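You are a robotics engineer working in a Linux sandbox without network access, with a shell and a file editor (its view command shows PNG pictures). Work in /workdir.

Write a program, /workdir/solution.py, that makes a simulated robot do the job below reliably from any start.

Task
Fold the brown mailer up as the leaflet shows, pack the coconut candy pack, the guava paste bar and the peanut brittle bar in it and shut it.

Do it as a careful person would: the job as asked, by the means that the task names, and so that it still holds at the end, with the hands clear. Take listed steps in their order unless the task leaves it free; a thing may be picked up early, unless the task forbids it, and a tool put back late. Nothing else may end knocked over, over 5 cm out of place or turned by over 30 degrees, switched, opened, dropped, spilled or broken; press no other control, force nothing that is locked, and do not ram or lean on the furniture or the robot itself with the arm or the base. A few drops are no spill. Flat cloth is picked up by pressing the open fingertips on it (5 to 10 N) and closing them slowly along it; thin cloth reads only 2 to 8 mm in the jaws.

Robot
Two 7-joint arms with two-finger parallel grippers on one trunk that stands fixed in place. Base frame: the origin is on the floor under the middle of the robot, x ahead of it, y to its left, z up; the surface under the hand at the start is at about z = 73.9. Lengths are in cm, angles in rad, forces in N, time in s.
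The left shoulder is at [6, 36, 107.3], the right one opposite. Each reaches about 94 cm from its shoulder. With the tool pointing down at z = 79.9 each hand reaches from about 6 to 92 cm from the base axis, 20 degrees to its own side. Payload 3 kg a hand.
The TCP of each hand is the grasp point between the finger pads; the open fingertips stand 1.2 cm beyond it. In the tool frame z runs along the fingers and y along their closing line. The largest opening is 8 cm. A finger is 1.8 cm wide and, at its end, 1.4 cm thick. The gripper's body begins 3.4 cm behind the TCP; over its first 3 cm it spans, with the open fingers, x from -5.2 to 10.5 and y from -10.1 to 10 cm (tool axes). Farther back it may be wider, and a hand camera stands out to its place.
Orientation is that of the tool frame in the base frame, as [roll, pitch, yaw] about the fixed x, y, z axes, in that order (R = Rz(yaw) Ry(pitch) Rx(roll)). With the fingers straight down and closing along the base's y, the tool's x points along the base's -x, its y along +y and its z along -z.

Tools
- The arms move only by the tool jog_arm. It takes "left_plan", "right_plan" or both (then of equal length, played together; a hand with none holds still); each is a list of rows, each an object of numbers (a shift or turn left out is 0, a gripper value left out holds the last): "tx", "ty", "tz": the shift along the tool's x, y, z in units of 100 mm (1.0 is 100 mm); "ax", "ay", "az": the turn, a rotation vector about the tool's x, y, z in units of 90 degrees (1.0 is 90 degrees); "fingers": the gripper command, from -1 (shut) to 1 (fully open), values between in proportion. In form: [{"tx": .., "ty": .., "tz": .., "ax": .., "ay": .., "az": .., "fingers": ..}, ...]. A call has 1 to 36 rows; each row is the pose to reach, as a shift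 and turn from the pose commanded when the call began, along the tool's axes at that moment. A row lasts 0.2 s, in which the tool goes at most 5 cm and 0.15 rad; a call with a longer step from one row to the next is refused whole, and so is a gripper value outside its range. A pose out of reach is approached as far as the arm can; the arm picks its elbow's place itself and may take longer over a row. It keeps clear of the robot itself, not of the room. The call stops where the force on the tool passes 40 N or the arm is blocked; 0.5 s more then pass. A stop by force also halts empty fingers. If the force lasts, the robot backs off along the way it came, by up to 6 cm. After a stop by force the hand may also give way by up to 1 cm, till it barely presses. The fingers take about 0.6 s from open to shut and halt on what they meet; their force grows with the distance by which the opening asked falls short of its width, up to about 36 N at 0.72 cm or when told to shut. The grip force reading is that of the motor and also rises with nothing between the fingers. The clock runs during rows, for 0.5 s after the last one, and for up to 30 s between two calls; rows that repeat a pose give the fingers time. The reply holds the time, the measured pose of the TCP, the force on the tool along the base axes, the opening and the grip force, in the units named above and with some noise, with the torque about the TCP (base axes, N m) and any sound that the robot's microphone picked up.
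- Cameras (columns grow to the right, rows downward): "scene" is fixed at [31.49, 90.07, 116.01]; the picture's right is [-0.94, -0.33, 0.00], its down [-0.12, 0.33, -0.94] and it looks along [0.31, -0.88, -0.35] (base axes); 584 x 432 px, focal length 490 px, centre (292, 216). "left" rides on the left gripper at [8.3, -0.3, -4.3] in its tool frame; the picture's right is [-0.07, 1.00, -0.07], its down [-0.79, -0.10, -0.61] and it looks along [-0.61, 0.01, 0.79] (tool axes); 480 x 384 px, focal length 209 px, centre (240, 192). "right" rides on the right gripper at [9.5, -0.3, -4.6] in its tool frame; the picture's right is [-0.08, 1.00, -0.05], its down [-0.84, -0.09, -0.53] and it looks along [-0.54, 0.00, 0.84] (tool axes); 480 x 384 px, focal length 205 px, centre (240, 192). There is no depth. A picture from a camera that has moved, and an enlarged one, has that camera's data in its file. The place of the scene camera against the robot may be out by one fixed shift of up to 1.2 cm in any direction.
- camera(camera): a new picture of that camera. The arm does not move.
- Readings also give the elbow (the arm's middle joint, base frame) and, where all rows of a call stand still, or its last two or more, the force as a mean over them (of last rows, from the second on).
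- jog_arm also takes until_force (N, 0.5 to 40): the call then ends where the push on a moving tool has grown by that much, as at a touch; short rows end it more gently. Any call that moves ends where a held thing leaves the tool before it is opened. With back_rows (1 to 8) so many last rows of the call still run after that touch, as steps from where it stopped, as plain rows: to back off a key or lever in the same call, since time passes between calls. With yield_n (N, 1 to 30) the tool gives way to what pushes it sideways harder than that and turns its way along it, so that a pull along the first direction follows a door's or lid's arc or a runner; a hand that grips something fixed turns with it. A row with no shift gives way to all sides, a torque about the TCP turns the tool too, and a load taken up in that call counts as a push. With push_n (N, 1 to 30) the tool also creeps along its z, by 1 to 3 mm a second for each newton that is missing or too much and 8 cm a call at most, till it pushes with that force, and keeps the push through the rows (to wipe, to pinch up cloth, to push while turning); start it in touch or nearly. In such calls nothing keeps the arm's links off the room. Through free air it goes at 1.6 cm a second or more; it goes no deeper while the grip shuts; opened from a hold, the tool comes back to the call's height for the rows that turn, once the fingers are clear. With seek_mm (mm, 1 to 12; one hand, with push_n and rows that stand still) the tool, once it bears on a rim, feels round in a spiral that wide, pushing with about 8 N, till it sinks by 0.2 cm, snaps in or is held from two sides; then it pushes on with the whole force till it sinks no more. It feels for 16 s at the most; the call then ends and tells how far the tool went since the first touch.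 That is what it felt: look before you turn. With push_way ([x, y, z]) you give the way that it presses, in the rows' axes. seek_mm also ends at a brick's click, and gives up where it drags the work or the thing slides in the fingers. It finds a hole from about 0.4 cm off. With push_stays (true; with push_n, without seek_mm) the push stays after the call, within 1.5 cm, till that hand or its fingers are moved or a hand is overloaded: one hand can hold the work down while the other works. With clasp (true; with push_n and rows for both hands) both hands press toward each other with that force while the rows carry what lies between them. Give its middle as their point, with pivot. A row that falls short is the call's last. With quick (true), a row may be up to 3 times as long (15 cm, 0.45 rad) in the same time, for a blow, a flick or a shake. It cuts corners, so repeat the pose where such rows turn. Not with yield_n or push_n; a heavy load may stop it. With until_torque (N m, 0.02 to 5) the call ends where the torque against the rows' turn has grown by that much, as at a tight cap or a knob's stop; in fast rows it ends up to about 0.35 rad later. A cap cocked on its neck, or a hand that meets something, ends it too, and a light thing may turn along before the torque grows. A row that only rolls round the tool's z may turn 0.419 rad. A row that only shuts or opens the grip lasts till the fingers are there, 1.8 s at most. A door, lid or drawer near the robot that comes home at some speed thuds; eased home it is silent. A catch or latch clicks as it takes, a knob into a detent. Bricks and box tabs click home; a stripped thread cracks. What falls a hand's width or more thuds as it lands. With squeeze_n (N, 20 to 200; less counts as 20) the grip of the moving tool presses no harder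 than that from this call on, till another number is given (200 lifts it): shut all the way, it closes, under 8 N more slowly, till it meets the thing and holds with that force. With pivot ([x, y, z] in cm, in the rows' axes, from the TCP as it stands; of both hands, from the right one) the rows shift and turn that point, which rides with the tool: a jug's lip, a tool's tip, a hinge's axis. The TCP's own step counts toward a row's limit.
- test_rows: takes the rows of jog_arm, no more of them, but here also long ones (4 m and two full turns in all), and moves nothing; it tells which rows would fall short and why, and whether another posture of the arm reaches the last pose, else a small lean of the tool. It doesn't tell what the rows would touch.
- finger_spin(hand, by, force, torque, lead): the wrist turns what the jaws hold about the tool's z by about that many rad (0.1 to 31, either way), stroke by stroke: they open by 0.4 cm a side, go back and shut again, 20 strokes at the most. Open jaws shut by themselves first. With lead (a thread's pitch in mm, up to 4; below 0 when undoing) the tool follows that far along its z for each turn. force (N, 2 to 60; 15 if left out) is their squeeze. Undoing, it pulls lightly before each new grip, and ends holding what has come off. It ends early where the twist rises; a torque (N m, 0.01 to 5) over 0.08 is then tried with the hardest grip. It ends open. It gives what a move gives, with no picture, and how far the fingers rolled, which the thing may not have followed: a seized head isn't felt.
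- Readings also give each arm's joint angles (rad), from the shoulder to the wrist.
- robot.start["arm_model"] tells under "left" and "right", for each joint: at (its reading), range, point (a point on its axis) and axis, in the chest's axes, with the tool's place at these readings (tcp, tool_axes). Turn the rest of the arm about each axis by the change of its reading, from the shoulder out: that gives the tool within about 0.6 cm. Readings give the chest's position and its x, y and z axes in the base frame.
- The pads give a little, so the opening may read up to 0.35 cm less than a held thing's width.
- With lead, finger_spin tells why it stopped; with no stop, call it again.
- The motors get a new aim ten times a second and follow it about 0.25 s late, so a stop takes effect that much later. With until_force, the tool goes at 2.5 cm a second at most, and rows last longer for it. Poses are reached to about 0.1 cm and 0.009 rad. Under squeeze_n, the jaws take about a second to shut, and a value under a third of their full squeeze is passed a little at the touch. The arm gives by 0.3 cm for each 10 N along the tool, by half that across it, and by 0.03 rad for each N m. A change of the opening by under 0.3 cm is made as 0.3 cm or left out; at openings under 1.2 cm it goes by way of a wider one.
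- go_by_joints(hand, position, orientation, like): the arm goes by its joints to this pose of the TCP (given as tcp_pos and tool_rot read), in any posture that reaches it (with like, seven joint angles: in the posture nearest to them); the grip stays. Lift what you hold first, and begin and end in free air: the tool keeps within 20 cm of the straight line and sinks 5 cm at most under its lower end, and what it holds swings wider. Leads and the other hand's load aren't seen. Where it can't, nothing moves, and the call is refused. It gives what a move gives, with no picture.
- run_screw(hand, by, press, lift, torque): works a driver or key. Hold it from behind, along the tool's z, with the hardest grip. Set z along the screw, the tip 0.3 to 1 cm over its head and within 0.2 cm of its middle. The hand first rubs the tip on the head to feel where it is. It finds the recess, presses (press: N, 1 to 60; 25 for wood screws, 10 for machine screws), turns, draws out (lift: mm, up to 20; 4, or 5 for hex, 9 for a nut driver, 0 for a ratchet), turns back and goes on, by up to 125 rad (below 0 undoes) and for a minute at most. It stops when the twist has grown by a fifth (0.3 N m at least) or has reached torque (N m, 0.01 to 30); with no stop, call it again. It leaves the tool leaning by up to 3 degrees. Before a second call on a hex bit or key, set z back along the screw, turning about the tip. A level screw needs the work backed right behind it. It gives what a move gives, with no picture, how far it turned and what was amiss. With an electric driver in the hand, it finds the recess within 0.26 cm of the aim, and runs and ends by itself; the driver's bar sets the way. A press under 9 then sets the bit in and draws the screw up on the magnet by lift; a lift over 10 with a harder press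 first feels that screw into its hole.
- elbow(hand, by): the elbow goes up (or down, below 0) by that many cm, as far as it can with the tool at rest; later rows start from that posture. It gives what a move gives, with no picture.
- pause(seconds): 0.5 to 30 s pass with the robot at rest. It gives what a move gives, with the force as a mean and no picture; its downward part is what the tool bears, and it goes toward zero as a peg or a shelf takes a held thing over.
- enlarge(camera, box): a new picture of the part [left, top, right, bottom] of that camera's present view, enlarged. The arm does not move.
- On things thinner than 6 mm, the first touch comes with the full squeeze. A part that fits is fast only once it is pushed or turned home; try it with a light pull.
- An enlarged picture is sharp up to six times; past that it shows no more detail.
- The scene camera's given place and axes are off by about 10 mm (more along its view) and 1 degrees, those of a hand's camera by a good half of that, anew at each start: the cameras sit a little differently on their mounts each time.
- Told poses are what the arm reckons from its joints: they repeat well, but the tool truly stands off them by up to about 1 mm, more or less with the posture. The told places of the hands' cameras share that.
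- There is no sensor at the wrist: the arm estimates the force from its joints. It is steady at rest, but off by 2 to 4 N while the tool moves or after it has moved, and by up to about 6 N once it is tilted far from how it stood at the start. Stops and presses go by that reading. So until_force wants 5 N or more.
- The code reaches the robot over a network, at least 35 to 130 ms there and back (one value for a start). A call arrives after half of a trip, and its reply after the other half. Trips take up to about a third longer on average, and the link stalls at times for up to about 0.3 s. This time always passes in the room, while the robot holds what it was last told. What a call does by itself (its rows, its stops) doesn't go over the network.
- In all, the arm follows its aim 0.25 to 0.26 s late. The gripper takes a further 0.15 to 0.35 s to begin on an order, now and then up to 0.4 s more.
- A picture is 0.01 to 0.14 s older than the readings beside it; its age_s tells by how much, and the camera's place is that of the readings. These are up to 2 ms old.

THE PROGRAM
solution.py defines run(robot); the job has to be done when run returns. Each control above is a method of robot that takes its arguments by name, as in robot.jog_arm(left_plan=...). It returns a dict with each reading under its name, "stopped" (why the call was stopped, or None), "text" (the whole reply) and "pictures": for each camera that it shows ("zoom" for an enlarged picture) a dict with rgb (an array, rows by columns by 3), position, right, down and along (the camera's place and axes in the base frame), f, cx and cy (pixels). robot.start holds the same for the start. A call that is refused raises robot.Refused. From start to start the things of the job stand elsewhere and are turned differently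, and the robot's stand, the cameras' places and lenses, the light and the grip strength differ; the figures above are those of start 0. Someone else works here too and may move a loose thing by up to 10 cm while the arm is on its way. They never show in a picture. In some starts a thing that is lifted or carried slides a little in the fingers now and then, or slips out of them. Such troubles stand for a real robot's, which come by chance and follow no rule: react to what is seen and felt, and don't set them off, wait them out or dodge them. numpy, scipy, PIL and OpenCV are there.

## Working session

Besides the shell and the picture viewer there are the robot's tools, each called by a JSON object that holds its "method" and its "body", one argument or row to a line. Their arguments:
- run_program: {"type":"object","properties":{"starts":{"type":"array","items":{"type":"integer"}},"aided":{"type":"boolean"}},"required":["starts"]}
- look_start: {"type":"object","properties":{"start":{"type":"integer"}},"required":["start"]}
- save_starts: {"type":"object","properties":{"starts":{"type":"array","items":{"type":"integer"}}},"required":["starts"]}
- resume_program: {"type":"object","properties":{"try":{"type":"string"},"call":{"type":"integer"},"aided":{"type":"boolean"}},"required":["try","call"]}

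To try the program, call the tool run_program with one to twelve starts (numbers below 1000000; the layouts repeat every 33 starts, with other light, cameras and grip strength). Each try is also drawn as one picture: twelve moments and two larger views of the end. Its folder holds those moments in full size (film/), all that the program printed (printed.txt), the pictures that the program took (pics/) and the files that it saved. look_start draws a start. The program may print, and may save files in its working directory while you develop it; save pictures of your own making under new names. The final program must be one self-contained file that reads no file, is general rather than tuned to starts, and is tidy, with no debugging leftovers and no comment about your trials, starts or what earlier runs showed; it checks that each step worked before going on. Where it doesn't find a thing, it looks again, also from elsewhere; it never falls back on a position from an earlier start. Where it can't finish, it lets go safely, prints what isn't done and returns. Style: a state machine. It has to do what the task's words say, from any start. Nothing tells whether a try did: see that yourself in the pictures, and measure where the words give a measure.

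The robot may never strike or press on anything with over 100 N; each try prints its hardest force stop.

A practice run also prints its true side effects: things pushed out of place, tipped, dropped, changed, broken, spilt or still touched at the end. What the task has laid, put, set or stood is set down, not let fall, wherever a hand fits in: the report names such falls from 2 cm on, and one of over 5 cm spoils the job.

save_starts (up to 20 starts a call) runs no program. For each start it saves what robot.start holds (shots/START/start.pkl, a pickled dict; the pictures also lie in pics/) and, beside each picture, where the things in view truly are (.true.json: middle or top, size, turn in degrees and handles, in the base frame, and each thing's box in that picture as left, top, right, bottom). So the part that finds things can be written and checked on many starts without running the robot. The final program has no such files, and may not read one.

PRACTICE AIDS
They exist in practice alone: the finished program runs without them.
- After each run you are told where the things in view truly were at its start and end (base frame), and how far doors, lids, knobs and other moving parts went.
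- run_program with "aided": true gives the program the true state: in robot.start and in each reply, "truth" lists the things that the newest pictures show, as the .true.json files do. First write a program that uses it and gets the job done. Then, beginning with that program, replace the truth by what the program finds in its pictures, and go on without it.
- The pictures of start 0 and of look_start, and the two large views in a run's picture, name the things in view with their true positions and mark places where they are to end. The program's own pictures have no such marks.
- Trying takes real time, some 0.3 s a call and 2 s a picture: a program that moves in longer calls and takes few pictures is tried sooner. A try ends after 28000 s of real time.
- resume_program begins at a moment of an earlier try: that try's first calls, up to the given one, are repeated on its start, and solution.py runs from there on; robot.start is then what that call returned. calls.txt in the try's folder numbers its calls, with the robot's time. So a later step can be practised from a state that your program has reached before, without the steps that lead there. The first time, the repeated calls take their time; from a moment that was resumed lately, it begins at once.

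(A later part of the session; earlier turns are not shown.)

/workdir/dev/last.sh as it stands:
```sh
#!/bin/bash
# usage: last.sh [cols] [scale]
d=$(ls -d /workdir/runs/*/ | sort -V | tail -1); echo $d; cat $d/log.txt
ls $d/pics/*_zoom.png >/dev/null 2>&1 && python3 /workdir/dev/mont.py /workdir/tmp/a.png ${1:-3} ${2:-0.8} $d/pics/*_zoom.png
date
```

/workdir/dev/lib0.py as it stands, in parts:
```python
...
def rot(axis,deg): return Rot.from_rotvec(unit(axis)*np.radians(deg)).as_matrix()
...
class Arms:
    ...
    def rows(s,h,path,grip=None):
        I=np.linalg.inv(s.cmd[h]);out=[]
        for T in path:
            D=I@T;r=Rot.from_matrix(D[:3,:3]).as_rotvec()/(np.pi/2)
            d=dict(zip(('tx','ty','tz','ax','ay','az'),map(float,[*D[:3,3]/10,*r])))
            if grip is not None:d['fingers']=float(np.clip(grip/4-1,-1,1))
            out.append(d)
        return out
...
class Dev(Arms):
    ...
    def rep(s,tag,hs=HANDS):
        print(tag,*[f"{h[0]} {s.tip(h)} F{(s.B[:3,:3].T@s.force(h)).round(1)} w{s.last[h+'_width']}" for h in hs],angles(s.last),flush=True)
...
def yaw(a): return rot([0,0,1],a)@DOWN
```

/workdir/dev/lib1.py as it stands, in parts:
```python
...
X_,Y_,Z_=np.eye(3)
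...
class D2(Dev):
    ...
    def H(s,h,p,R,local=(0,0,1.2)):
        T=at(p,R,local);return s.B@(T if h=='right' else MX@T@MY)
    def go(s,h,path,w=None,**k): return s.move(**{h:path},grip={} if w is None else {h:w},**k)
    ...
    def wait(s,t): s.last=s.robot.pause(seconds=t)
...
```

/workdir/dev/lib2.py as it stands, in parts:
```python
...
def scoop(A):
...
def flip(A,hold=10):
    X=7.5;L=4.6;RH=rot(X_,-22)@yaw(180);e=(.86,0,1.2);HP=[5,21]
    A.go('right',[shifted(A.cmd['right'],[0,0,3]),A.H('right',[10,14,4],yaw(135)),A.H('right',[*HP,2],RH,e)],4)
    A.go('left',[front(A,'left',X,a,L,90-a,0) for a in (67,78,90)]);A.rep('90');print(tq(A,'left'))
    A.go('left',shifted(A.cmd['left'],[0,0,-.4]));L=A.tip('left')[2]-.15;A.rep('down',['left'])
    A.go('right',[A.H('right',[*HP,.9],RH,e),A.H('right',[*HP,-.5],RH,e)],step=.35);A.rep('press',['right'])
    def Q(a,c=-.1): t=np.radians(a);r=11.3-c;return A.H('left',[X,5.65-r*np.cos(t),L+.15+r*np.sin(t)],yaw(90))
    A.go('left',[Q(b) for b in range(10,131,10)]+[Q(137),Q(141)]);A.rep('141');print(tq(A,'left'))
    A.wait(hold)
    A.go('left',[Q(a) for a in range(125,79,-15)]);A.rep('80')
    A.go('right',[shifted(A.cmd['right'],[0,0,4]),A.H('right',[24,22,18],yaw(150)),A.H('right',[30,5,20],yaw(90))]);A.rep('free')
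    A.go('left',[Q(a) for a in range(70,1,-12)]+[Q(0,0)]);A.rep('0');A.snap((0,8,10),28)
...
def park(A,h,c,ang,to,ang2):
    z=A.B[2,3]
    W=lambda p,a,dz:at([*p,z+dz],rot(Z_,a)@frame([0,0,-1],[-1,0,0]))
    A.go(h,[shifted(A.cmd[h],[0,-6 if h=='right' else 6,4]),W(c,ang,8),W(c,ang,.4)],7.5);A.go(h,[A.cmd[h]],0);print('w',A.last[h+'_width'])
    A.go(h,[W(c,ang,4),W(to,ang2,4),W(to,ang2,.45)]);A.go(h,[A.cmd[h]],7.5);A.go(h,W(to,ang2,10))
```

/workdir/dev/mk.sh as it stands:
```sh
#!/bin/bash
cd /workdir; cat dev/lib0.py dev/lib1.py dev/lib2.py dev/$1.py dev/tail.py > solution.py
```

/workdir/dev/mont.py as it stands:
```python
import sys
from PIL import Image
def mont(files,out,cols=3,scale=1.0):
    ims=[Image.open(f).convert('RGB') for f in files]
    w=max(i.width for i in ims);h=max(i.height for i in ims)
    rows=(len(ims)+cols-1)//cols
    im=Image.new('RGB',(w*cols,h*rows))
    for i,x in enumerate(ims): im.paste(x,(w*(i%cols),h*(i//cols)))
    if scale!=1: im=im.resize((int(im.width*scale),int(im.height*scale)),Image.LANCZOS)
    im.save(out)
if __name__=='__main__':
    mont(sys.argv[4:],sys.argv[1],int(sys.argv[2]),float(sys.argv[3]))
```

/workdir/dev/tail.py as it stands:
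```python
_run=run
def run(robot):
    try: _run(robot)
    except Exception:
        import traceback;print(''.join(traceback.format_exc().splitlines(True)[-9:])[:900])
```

{"method": "resume_program", "body": {
  "try": "037_start0",
  "call": 42,
  "aided": true
}}

```text
start 0: the program ran to its end; ended at 138 s after 27 calls; force stops 0; side effects: sweets box front is still touched; picture: runs/041_start0/film.png
truly, at the start (base frame, cm): brown mailer middle [54.9, -8.9, 74.0], turned -126.0 degrees; coconut candy pack middle [55.5, -48.6, 74.7]; brown mailer inside top [55.2, -9.1, 74.2], turned -126.0 degrees; guava paste bar middle [36.4, -34.7, 74.7], turned 133.0 degrees; peanut brittle bar middle [47.3, 25.6, 74.6], turned -139.0 degrees; brown mailer left front ear middle [54.4, 6.3, 74.0], turned to -0.0 degrees (shut 90.0, open 0.0); brown mailer front wall middle [47.3, -3.4, 74.0], turned to 0.0 degrees (shut 90.0, open 0.0); brown mailer left outer wall middle [62.8, 2.2, 74.0], turned to -0.0 degrees (shut 90.0, open 0.0); brown mailer left wall top middle [65.2, 5.5, 74.0], turned to 0.0 degrees (shut 90.0, open 0.0); brown mailer left inner wall middle [67.6, 8.8, 74.0], turned to 0.0 degrees (shut 90.0, open 0.0); brown mailer right front ear middle [40.4, -13.2, 74.0], turned to -0.0 degrees (shut 90.0, open 0.0); brown mailer right inner wall middle [42.2, -26.5, 74.0], turned to 0.0 degrees (shut 90.0, open 0.0); brown mailer right wall top middle [44.6, -23.2, 74.0], turned to 0.0 degrees (shut 90.0, open 0.0); brown mailer right back ear middle [55.4, -24.0, 74.0], turned to 0.0 degrees (shut 90.0, open 0.0); brown mailer left back ear middle [69.4, -4.5, 74.0], turned to 0.0 degrees (shut 90.0, open 0.0); brown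 mailer right outer wall middle [47.0, -19.9, 74.0], turned to -0.0 degrees (shut 90.0, open 0.0)
truly, at the end (base frame, cm): brown mailer middle [42.0, -4.4, 74.0], turned -91.0 degrees; coconut candy pack middle [55.5, -48.6, 74.7]; brown mailer inside top [42.4, -4.4, 74.2], turned -91.0 degrees; peanut brittle bar middle [46.9, 25.9, 74.6], turned -145.0 degrees; brown mailer left front ear middle [36.6, 7.8, 77.6], turned to 0.3 degrees (shut 90.0, open 0.0); brown mailer front wall middle [36.3, -4.2, 77.8], turned to 89.4 degrees (shut 90.0, open 0.0); brown mailer right front ear middle [38.6, -13.9, 77.7], turned to 86.7 degrees (shut 90.0, open 0.0); brown mailer left outer wall middle [42.3, 9.2, 74.0], turned to 0.2 degrees (shut 90.0, open 0.0); brown mailer right lid wing middle [52.8, -16.1, 85.8], turned to 1.3 degrees (shut 90.0, open 0.0); brown mailer right back ear middle [48.9, -16.5, 77.3], turned to -0.0 degrees (shut 90.0, open 0.0); brown mailer left wall top middle [42.4, 13.3, 74.1], turned to -0.0 degrees (shut 90.0, open 0.0); brown mailer right outer wall middle [41.7, -18.0, 74.0], turned to -0.0 degrees (shut 90.0, open 0.0); brown mailer left back ear middle [49.5, 7.5, 77.3], turned to 0.0 degrees (shut 90.0, open 0.0); brown mailer lid middle [53.1, -4.6, 85.8], turned to 1.7 degrees (shut 90.0, open 0.0); brown mailer right wall top middle [41.6, -22.0, 74.2], turned to 20.5 degrees (shut 90.0, open 0.0); brown mailer back wall middle [49.3, -4.5, 77.4], turned to 64.3 degrees (shut 90.0, open 0.0)
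truly, parts that move: brown mailer left front ear turns from 90 (shut) to 0 (open) degrees: -0 at the start, -0 to 0.3 on the way, 0.3 at the end; brown mailer front wall turns from 90 (shut) to 0 (open) degrees: 0 at the start, 0 to 89.8 on the way, 89.4 at the end; brown mailer left outer wall turns from 90 (shut) to 0 (open) degrees: -0 at the start, -0 to 0.2 on the way, 0.2 at the end; brown mailer left wall top turns from 90 (shut) to 0 (open) degrees: 0 at the start, 0 to 0 on the way, -0 at the end; brown mailer left inner wall turns from 90 (shut) to 0 (open) degrees: 0 at the start, 0 to 0 on the way, 0 at the end; brown mailer right front ear turns from 90 (shut) to 0 (open) degrees: -0 at the start, -0 to 149.8 on the way, 86.7 at the end; brown mailer right inner wall turns from 90 (shut) to 0 (open) degrees: 0 at the start, -0.7 to 14.4 on the way, -0.7 at the end; brown mailer right wall top turns from 90 (shut) to 0 (open) degrees: 0 at the start, 0 to 23.5 on the way, 20.5 at the end
```

```bash
cd /workdir; bash dev/last.sh 2 0.7
```

```text
/workdir/runs/041_start0/
w 4.22
up r[19.4 -3.6  9.2]F[ 3  0 -1] BW=64 FW=90 RFE=87 RWT=20 | [-0.1  0.  -0. ] 0.3 t0
s r[ 6.5 -0.   8.7]F[ 1 -2 -2] lid=2 RLW=1 | [-0.1  0.  -0. ] 0.2 t0
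open r[ 8.4 -0.   8.6]F[-2 -1 -1] | [-0.1 -0.  -0. ] 0.1 t0
down r[ 7.5 -0.1  3.8]F[ 0 -2 -1] | [-0.  0. -0.] 0.0 t0
w4 w4.01 T[-0.09 -0.24  0.05] r[ 8.1 -0.   3.9]F[-1 -1 -2] | [-0.  0. -0.] 0.0 t0
w2.8 w2.81 T[-0.09 -0.18 -0.01] r[ 8.6 -0.   3.9]F[-1 -1 -2] | [-0.  0. -0.] 0.0 t0
w2 w1.99 T[ 0.13  0.   -0.02] r[ 9.1 -0.   3.9]F[-1 -3 -3] | [-0.  0. -0.] 0.0 t0
w1.4 w1.39 T[-0.06  0.15  0.  ] r[ 9.3 -0.   3.9]F[ 0 -1 -3] | [-0.  0. -0.] 0.0 t0
w1.0 w1.01 T[0.09 0.03 0.01] r[9.5 0.  3.9]F[-1 -2 -3] | [-0.  0. -0.] 0.0 t0
w0.6 w0.67 T[0.11 0.03 0.  ] r[ 9.5 -0.   3.9]F[-1 -2 -3] | [-0.  0. -0.] 0.0 t0
ght_grip_force: 0.6
right_joint angles: [-1.892, -0.361, 2.581, 2.597, 0.679, 0.298, 0.091]
right_elbow: [15.69, -20.6, 134.41]
right joints allow a turn about the tool's z of: [0.175, -3.84]
chest position: [-0.03, 0.01, 107.31]
chest axes: [[1.0, 0.0, 0.0001], [0.0, 1.0, 0.0], [-0.0001, 0.0, 1.0]]
open | [-0.  0. -0.] 0.0 t0
free | [-0.  0. -0.] 0.0 t0
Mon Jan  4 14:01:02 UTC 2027
```

```bash
cd /workdir; python3 - <<'EOF'
s=open('dev/lib2.py').read()
s=s.replace("[Q(137),Q(141)]","[Q(137),Q(143),Q(148)]")
s+='''
def nudge(A,h):
    R=rot(X_,10)@rot(Y_,60)@yaw(-90)
    S=lambda x,y,z:A.H(h,[x,y,z],R)
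    A.go(h,[S(20,8,12),S(19,17,13),S(13.3,17,13)],0);A.go(h,S(13.3,7,14),step=1);A.rep('nudge',[]);A.wait(4)
    A.go(h,S(13.3,12,14),step=.4);A.go(h,S(20,12,14));A.rep('nudged',[])
'''
open('dev/lib2.py','w').write(s)
EOF
cat > dev/e18.py <<'EOF'
def run(robot):
    A=D2(robot,73.885)
    park(A,'right',(36.4,-34.7),-47,(40,-48),0)
    scoop(A);flip(A,25);nudge(A,'right');A.wait(10);A.rep('later',[])
EOF
dev/mk.sh e18
```

```text
(no output)
```

{"method": "resume_program", "body": {
  "try": "031_start0",
  "call": 22,
  "aided": true
}}

```text
start 0: the program ran to its end; ended at 52 s after 9 calls; force stops 1, the hardest at 40 N; side effects: sweets box is still touched; sweets box front is still touched; picture: runs/042_start0/film.png
truly, at the start (base frame, cm): brown mailer middle [54.9, -8.9, 74.0], turned -126.0 degrees; coconut candy pack middle [55.5, -48.6, 74.7]; brown mailer inside top [55.2, -9.1, 74.2], turned -126.0 degrees; guava paste bar middle [36.4, -34.7, 74.7], turned 133.0 degrees; peanut brittle bar middle [47.3, 25.6, 74.6], turned -139.0 degrees; brown mailer left front ear middle [54.4, 6.3, 74.0], turned to -0.0 degrees (shut 90.0, open 0.0); brown mailer front wall middle [47.3, -3.4, 74.0], turned to 0.0 degrees (shut 90.0, open 0.0); brown mailer left outer wall middle [62.8, 2.2, 74.0], turned to -0.0 degrees (shut 90.0, open 0.0); brown mailer left wall top middle [65.2, 5.5, 74.0], turned to 0.0 degrees (shut 90.0, open 0.0); brown mailer left inner wall middle [67.6, 8.8, 74.0], turned to 0.0 degrees (shut 90.0, open 0.0); brown mailer right front ear middle [40.4, -13.2, 74.0], turned to -0.0 degrees (shut 90.0, open 0.0); brown mailer right inner wall middle [42.2, -26.5, 74.0], turned to 0.0 degrees (shut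 90.0, open 0.0); brown mailer right wall top middle [44.6, -23.2, 74.0], turned to 0.0 degrees (shut 90.0, open 0.0); brown mailer right back ear middle [55.4, -24.0, 74.0], turned to 0.0 degrees (shut 90.0, open 0.0); brown mailer left back ear middle [69.4, -4.5, 74.0], turned to 0.0 degrees (shut 90.0, open 0.0); brown mailer right outer wall middle [47.0, -19.9, 74.0], turned to -0.0 degrees (shut 90.0, open 0.0)
truly, at the end (base frame, cm): brown mailer middle [42.2, -4.5, 74.0], turned -92.0 degrees; brown mailer inside top [42.6, -4.6, 74.2], turned -92.0 degrees; peanut brittle bar middle [47.0, 25.8, 74.6], turned -143.0 degrees; brown mailer left front ear middle [34.8, 7.7, 76.9], turned to 0.3 degrees (shut 90.0, open 0.0); brown mailer right outer wall middle [41.8, -18.1, 74.1], turned to 0.4 degrees (shut 90.0, open 0.0); brown mailer front wall middle [34.4, -4.3, 77.0], turned to 52.9 degrees (shut 90.0, open 0.0); brown mailer right back ear middle [51.1, -16.8, 74.1], turned to 1.4 degrees (shut 90.0, open 0.0); brown mailer right front ear middle [34.1, -16.3, 76.9], turned to 0.7 degrees (shut 90.0, open 0.0); brown mailer back wall middle [51.7, -4.8, 74.0], turned to -0.0 degrees (shut 90.0, open 0.0); brown mailer right wall top middle [41.7, -22.2, 74.1], turned to 0.0 degrees (shut 90.0, open 0.0); brown mailer left outer wall middle [42.7, 9.1, 74.0], turned to 0.1 degrees (shut 90.0, open 0.0); brown mailer left wall top middle [42.8, 13.1, 74.0], turned to 0.0 degrees (shut 90.0, open 0.0); brown mailer right inner wall middle [41.6, -26.2, 74.1], turned to 0.0 degrees (shut 90.0, open 0.0); brown mailer left inner wall middle [42.9, 17.2, 74.0], turned to 0.0 degrees (shut 90.0, open 0.0); brown mailer right lid wing middle [60.5, -16.6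, 74.1], turned to 1.4 degrees (shut 90.0, open 0.0); brown mailer lid middle [60.9, -5.1, 74.0], turned to 0.0 degrees (shut 90.0, open 0.0)
truly, parts that move: brown mailer left front ear turns from 90 (shut) to 0 (open) degrees: -0 at the start, -0 to 0.3 on the way, 0.3 at the end; brown mailer front wall turns from 90 (shut) to 0 (open) degrees: 0 at the start, 0 to 52.9 on the way, 52.9 at the end; brown mailer left outer wall turns from 90 (shut) to 0 (open) degrees: -0 at the start, -0 to 0.1 on the way, 0.1 at the end; brown mailer left wall top turns from 90 (shut) to 0 (open) degrees: 0 at the start, 0 to 0 on the way, 0 at the end; brown mailer left inner wall turns from 90 (shut) to 0 (open) degrees: 0 at the start, 0 to 0 on the way, 0 at the end; brown mailer right front ear turns from 90 (shut) to 0 (open) degrees: -0 at the start, -0 to 0.7 on the way, 0.7 at the end; brown mailer right inner wall turns from 90 (shut) to 0 (open) degrees: 0 at the start, 0 to 0 on the way, 0 at the end; brown mailer right wall top turns from 90 (shut) to 0 (open) degrees: 0 at the start, 0 to 0 on the way, 0 at the end
```

```bash
cd /workdir; bash dev/last.sh 2 0.7
```

```text
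/workdir/runs/042_start0/
w 4.22
press r[6.1 1.  0.5]F[ 2 -4 15] | [ 0.  0. -0.] -0.0 t0
in l[-7.6 -8.3  3.9]F[-1 -4 -3] r[6.1 1.2 0.6]F[ 1 -1 13] FW=27 RBE=2 RLW=2 ROW=2 | [-0.   0.3  0.3] -0.7 t2
   STOP stopped in row 1 (right hand): the force on the tool passed its limit at 40 N (the readings are from after the stop); the commanded pose is now the measured one []
    A.go('left',[A.cmd['left']],0);A.rep('pinch');print(tq(A,'left'))
    ~~~~^^^^^^^^^^^^^^^^^^^^^^^^^^
  File "solution.py", line 109, in go
    def go(s,h,path,w=None,**k): return s.move(**{h:path},grip={} if w is None else {h:w},**k)
                                        ~~~~~~^^^^^^^^^^^^^^^^^^^^^^^^^^^^^^^^^^^^^^^^^^^^^^^^
  File "solution.py", line 53, in move
    if 'until_force' not in kw and 'push_n' not in kw: raise RuntimeError('stopped')
                                                       ^^^^^^^^^^^^^^^^^^^^^^^^^^^^^
RuntimeError: stopped

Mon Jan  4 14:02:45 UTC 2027
```

```bash
cd /workdir; python3 - <<'EOF'
s=open('dev/lib0.py').read()
s=s.replace("        for T in path:\n","        for i,T in enumerate(path):\n").replace("if grip is not None:d['fingers']=float(np.clip(grip/4-1,-1,1))","if grip is not None:d['fingers']=float(np.clip((np.interp(i+1,[0,len(path)],grip) if isinstance(grip,tuple) else grip)/4-1,-1,1))")
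open('dev/lib0.py','w').write(s)
s=open('dev/lib2.py').read()
s=s.replace("A.go('left',[A.cmd['left']],0);A.rep('pinch')","A.go('left',[A.cmd['left']]*8,(W,1.3));A.go('left',[A.cmd['left']],0);A.rep('pinch')")
open('dev/lib2.py','w').write(s)
EOF
sed -i '/park(/d' dev/e18.py; dev/mk.sh e18; sed -n 23,31p runs/042_start0/calls.txt
```

```text
23 33.6 s jog_arm
24 35.5 s jog_arm
25 38.0 s jog_arm
26 39.4 s jog_arm
27 40.7 s jog_arm
28 45.7 s jog_arm
29 47.8 s jog_arm
30 50.8 s jog_arm
31 52.0 s jog_arm
```

{"method": "resume_program", "body": {
  "try": "042_start0",
  "call": 27,
  "aided": true
}}

```text
start 0: the program ran to its end; ended at 128 s after 22 calls; force stops 0; side effects: sweets box front is still touched; picture: runs/043_start0/film.png
truly, at the start (base frame, cm): brown mailer middle [54.9, -8.9, 74.0], turned -126.0 degrees; coconut candy pack middle [55.5, -48.6, 74.7]; brown mailer inside top [55.2, -9.1, 74.2], turned -126.0 degrees; guava paste bar middle [36.4, -34.7, 74.7], turned 133.0 degrees; peanut brittle bar middle [47.3, 25.6, 74.6], turned -139.0 degrees; brown mailer left front ear middle [54.4, 6.3, 74.0], turned to -0.0 degrees (shut 90.0, open 0.0); brown mailer front wall middle [47.3, -3.4, 74.0], turned to 0.0 degrees (shut 90.0, open 0.0); brown mailer left outer wall middle [62.8, 2.2, 74.0], turned to -0.0 degrees (shut 90.0, open 0.0); brown mailer left wall top middle [65.2, 5.5, 74.0], turned to 0.0 degrees (shut 90.0, open 0.0); brown mailer left inner wall middle [67.6, 8.8, 74.0], turned to 0.0 degrees (shut 90.0, open 0.0); brown mailer right front ear middle [40.4, -13.2, 74.0], turned to -0.0 degrees (shut 90.0, open 0.0); brown mailer right inner wall middle [42.2, -26.5, 74.0], turned to 0.0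 degrees (shut 90.0, open 0.0); brown mailer right wall top middle [44.6, -23.2, 74.0], turned to 0.0 degrees (shut 90.0, open 0.0); brown mailer right back ear middle [55.4, -24.0, 74.0], turned to 0.0 degrees (shut 90.0, open 0.0); brown mailer left back ear middle [69.4, -4.5, 74.0], turned to 0.0 degrees (shut 90.0, open 0.0); brown mailer right outer wall middle [47.0, -19.9, 74.0], turned to -0.0 degrees (shut 90.0, open 0.0)
truly, at the end (base frame, cm): brown mailer middle [42.1, -4.3, 74.0], turned -91.0 degrees; coconut candy pack middle [55.5, -48.6, 74.7]; brown mailer inside top [42.5, -4.3, 74.2], turned -91.0 degrees; peanut brittle bar middle [47.0, 25.8, 74.6], turned -144.0 degrees; brown mailer left front ear middle [36.6, 7.8, 77.7], turned to 0.6 degrees (shut 90.0, open 0.0); brown mailer front wall middle [36.4, -4.2, 77.8], turned to 88.9 degrees (shut 90.0, open 0.0); brown mailer right lid wing middle [50.2, -16.0, 86.7], turned to 1.4 degrees (shut 90.0, open 0.0); brown mailer left outer wall middle [42.3, 9.3, 74.0], turned to 0.0 degrees (shut 90.0, open 0.0); brown mailer left back ear middle [48.8, 7.6, 77.5], turned to 0.0 degrees (shut 90.0, open 0.0); brown mailer left wall top middle [42.4, 13.3, 74.1], turned to 0.0 degrees (shut 90.0, open 0.0); brown mailer back wall middle [48.6, -4.5, 77.7], turned to 77.0 degrees (shut 90.0, open 0.0); brown mailer right back ear middle [48.3, -16.5, 77.5], turned to 0.1 degrees (shut 90.0, open 0.0); brown mailer left lid wing middle [50.7, 7.0, 86.7], turned to 0.3 degrees (shut 90.0, open 0.0); brown mailer left inner wall middle [42.5, 17.4, 74.1], turned to 0.0 degrees (shut 90.0, open 0.0); brown mailer lid middle [50.5, -4.5, 86.7], turned to 1.5 degrees (shut 90.0, open 0.0); brown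 mailer right inner wall middle [41.7, -26.0, 74.0], turned to -0.0 degrees (shut 90.0, open 0.0)
truly, parts that move: brown mailer left front ear turns from 90 (shut) to 0 (open) degrees: -0 at the start, -0 to 0.7 on the way, 0.6 at the end; brown mailer front wall turns from 90 (shut) to 0 (open) degrees: 0 at the start, -56.8 to 89.1 on the way, 88.9 at the end; brown mailer left outer wall turns from 90 (shut) to 0 (open) degrees: -0 at the start, -2.4 to 0.4 on the way, 0 at the end; brown mailer left wall top turns from 90 (shut) to 0 (open) degrees: 0 at the start, 0 to 0 on the way, 0 at the end; brown mailer left inner wall turns from 90 (shut) to 0 (open) degrees: 0 at the start, 0 to 0 on the way, 0 at the end; brown mailer right front ear turns from 90 (shut) to 0 (open) degrees: -0 at the start, -0 to 0.6 on the way, 0.6 at the end; brown mailer right inner wall turns from 90 (shut) to 0 (open) degrees: 0 at the start, 0 to 0 on the way, -0 at the end; brown mailer right wall top turns from 90 (shut) to 0 (open) degrees: 0 at the start, 0 to 0 on the way, 0 at the end
```

```bash
cd /workdir; bash dev/last.sh 2 0.7
```

```text
/workdir/runs/043_start0/
press r[6.1 0.9 0.5]F[ 2 -5 16] | [ 0.  0. -0.] -0.0 t0
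in l[-7.5 -8.3  3.8]F[-2 -4 -4] r[6.1 1.  0.5]F[ 1 -2 16] FW=29 RBE=1 RLW=1 | [-0.   0.2  0.2] -0.5 t1
pinch l[-7.5 -8.2  4. ]F[ 0 -1  1] r[6.1 1.1 0.5]F[ 0 -1 15] FW=53 | [-0.   0.3 -0. ] -0.8 t0
w0.29 T[ 0.32 -0.35 -0.4 ]
90 l[-7.4 -5.6  5. ]F[ 0 -2  5] r[ 5.  20.2  2.2]F[ 0 -2  0] FW=88 | [-0.1  0.3  0.1] -0.0 t0
w0.29 T[ 0.67 -0.01 -0.02]
down l[-7.4 -5.5  5. ]F[-1 -4 15] | [-0.1  0.3 -0. ] -0.0 t0
press r[ 5.  20.1  0.6]F[ 5 -8 19] | [-0.1  0.3 -0. ] -0.0 t0
141 l[-7.5 15.6 12.3]F[-1  2 20] r[ 4.9 20.4  0.6]F[ 5 -4 17] BW=139 FW=-55 LOW=-2 lid=6 RBE=-1 ROW=-2 | [-0.2 10.9  4.1] -0.4 t145
w0.29 T[-0.01  0.32 -0.25]
80 l[-7.5  3.7 16.2]F[-1  2 -1] r[ 4.9 20.4  0.6]F[ 5 -4 16] BW=76 FW=12 lid=1 | [-0.2  5.   5.7] 0.1 t77
free l[-7.5  3.7 16.3]F[ 1  0 -1] r[30.   5.1 20. ]F[ 0 -1 -1] BW=82 FW=8 LOW=-1 ROW=-0 | [-0.2  4.5  5.7] 0.4 t82
0 l[-7.5 -5.7  5.1]F[ 0 -1  2] r[30.   5.1 20. ]F[ 0 -2 -2] BW=65 FW=89 LOW=0 | [-0.2  0.1 -0. ] 0.1 t0
nudge BW=92 RBE=0 | [-0.2  0.1 -0. ] 0.0 t0
nudged BW=79 | [-0.2  0.1 -0. ] -0.0 t0
later BW=77 | [-0.2  0.1 -0. ] -0.0 t0
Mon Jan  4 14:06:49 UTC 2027
```

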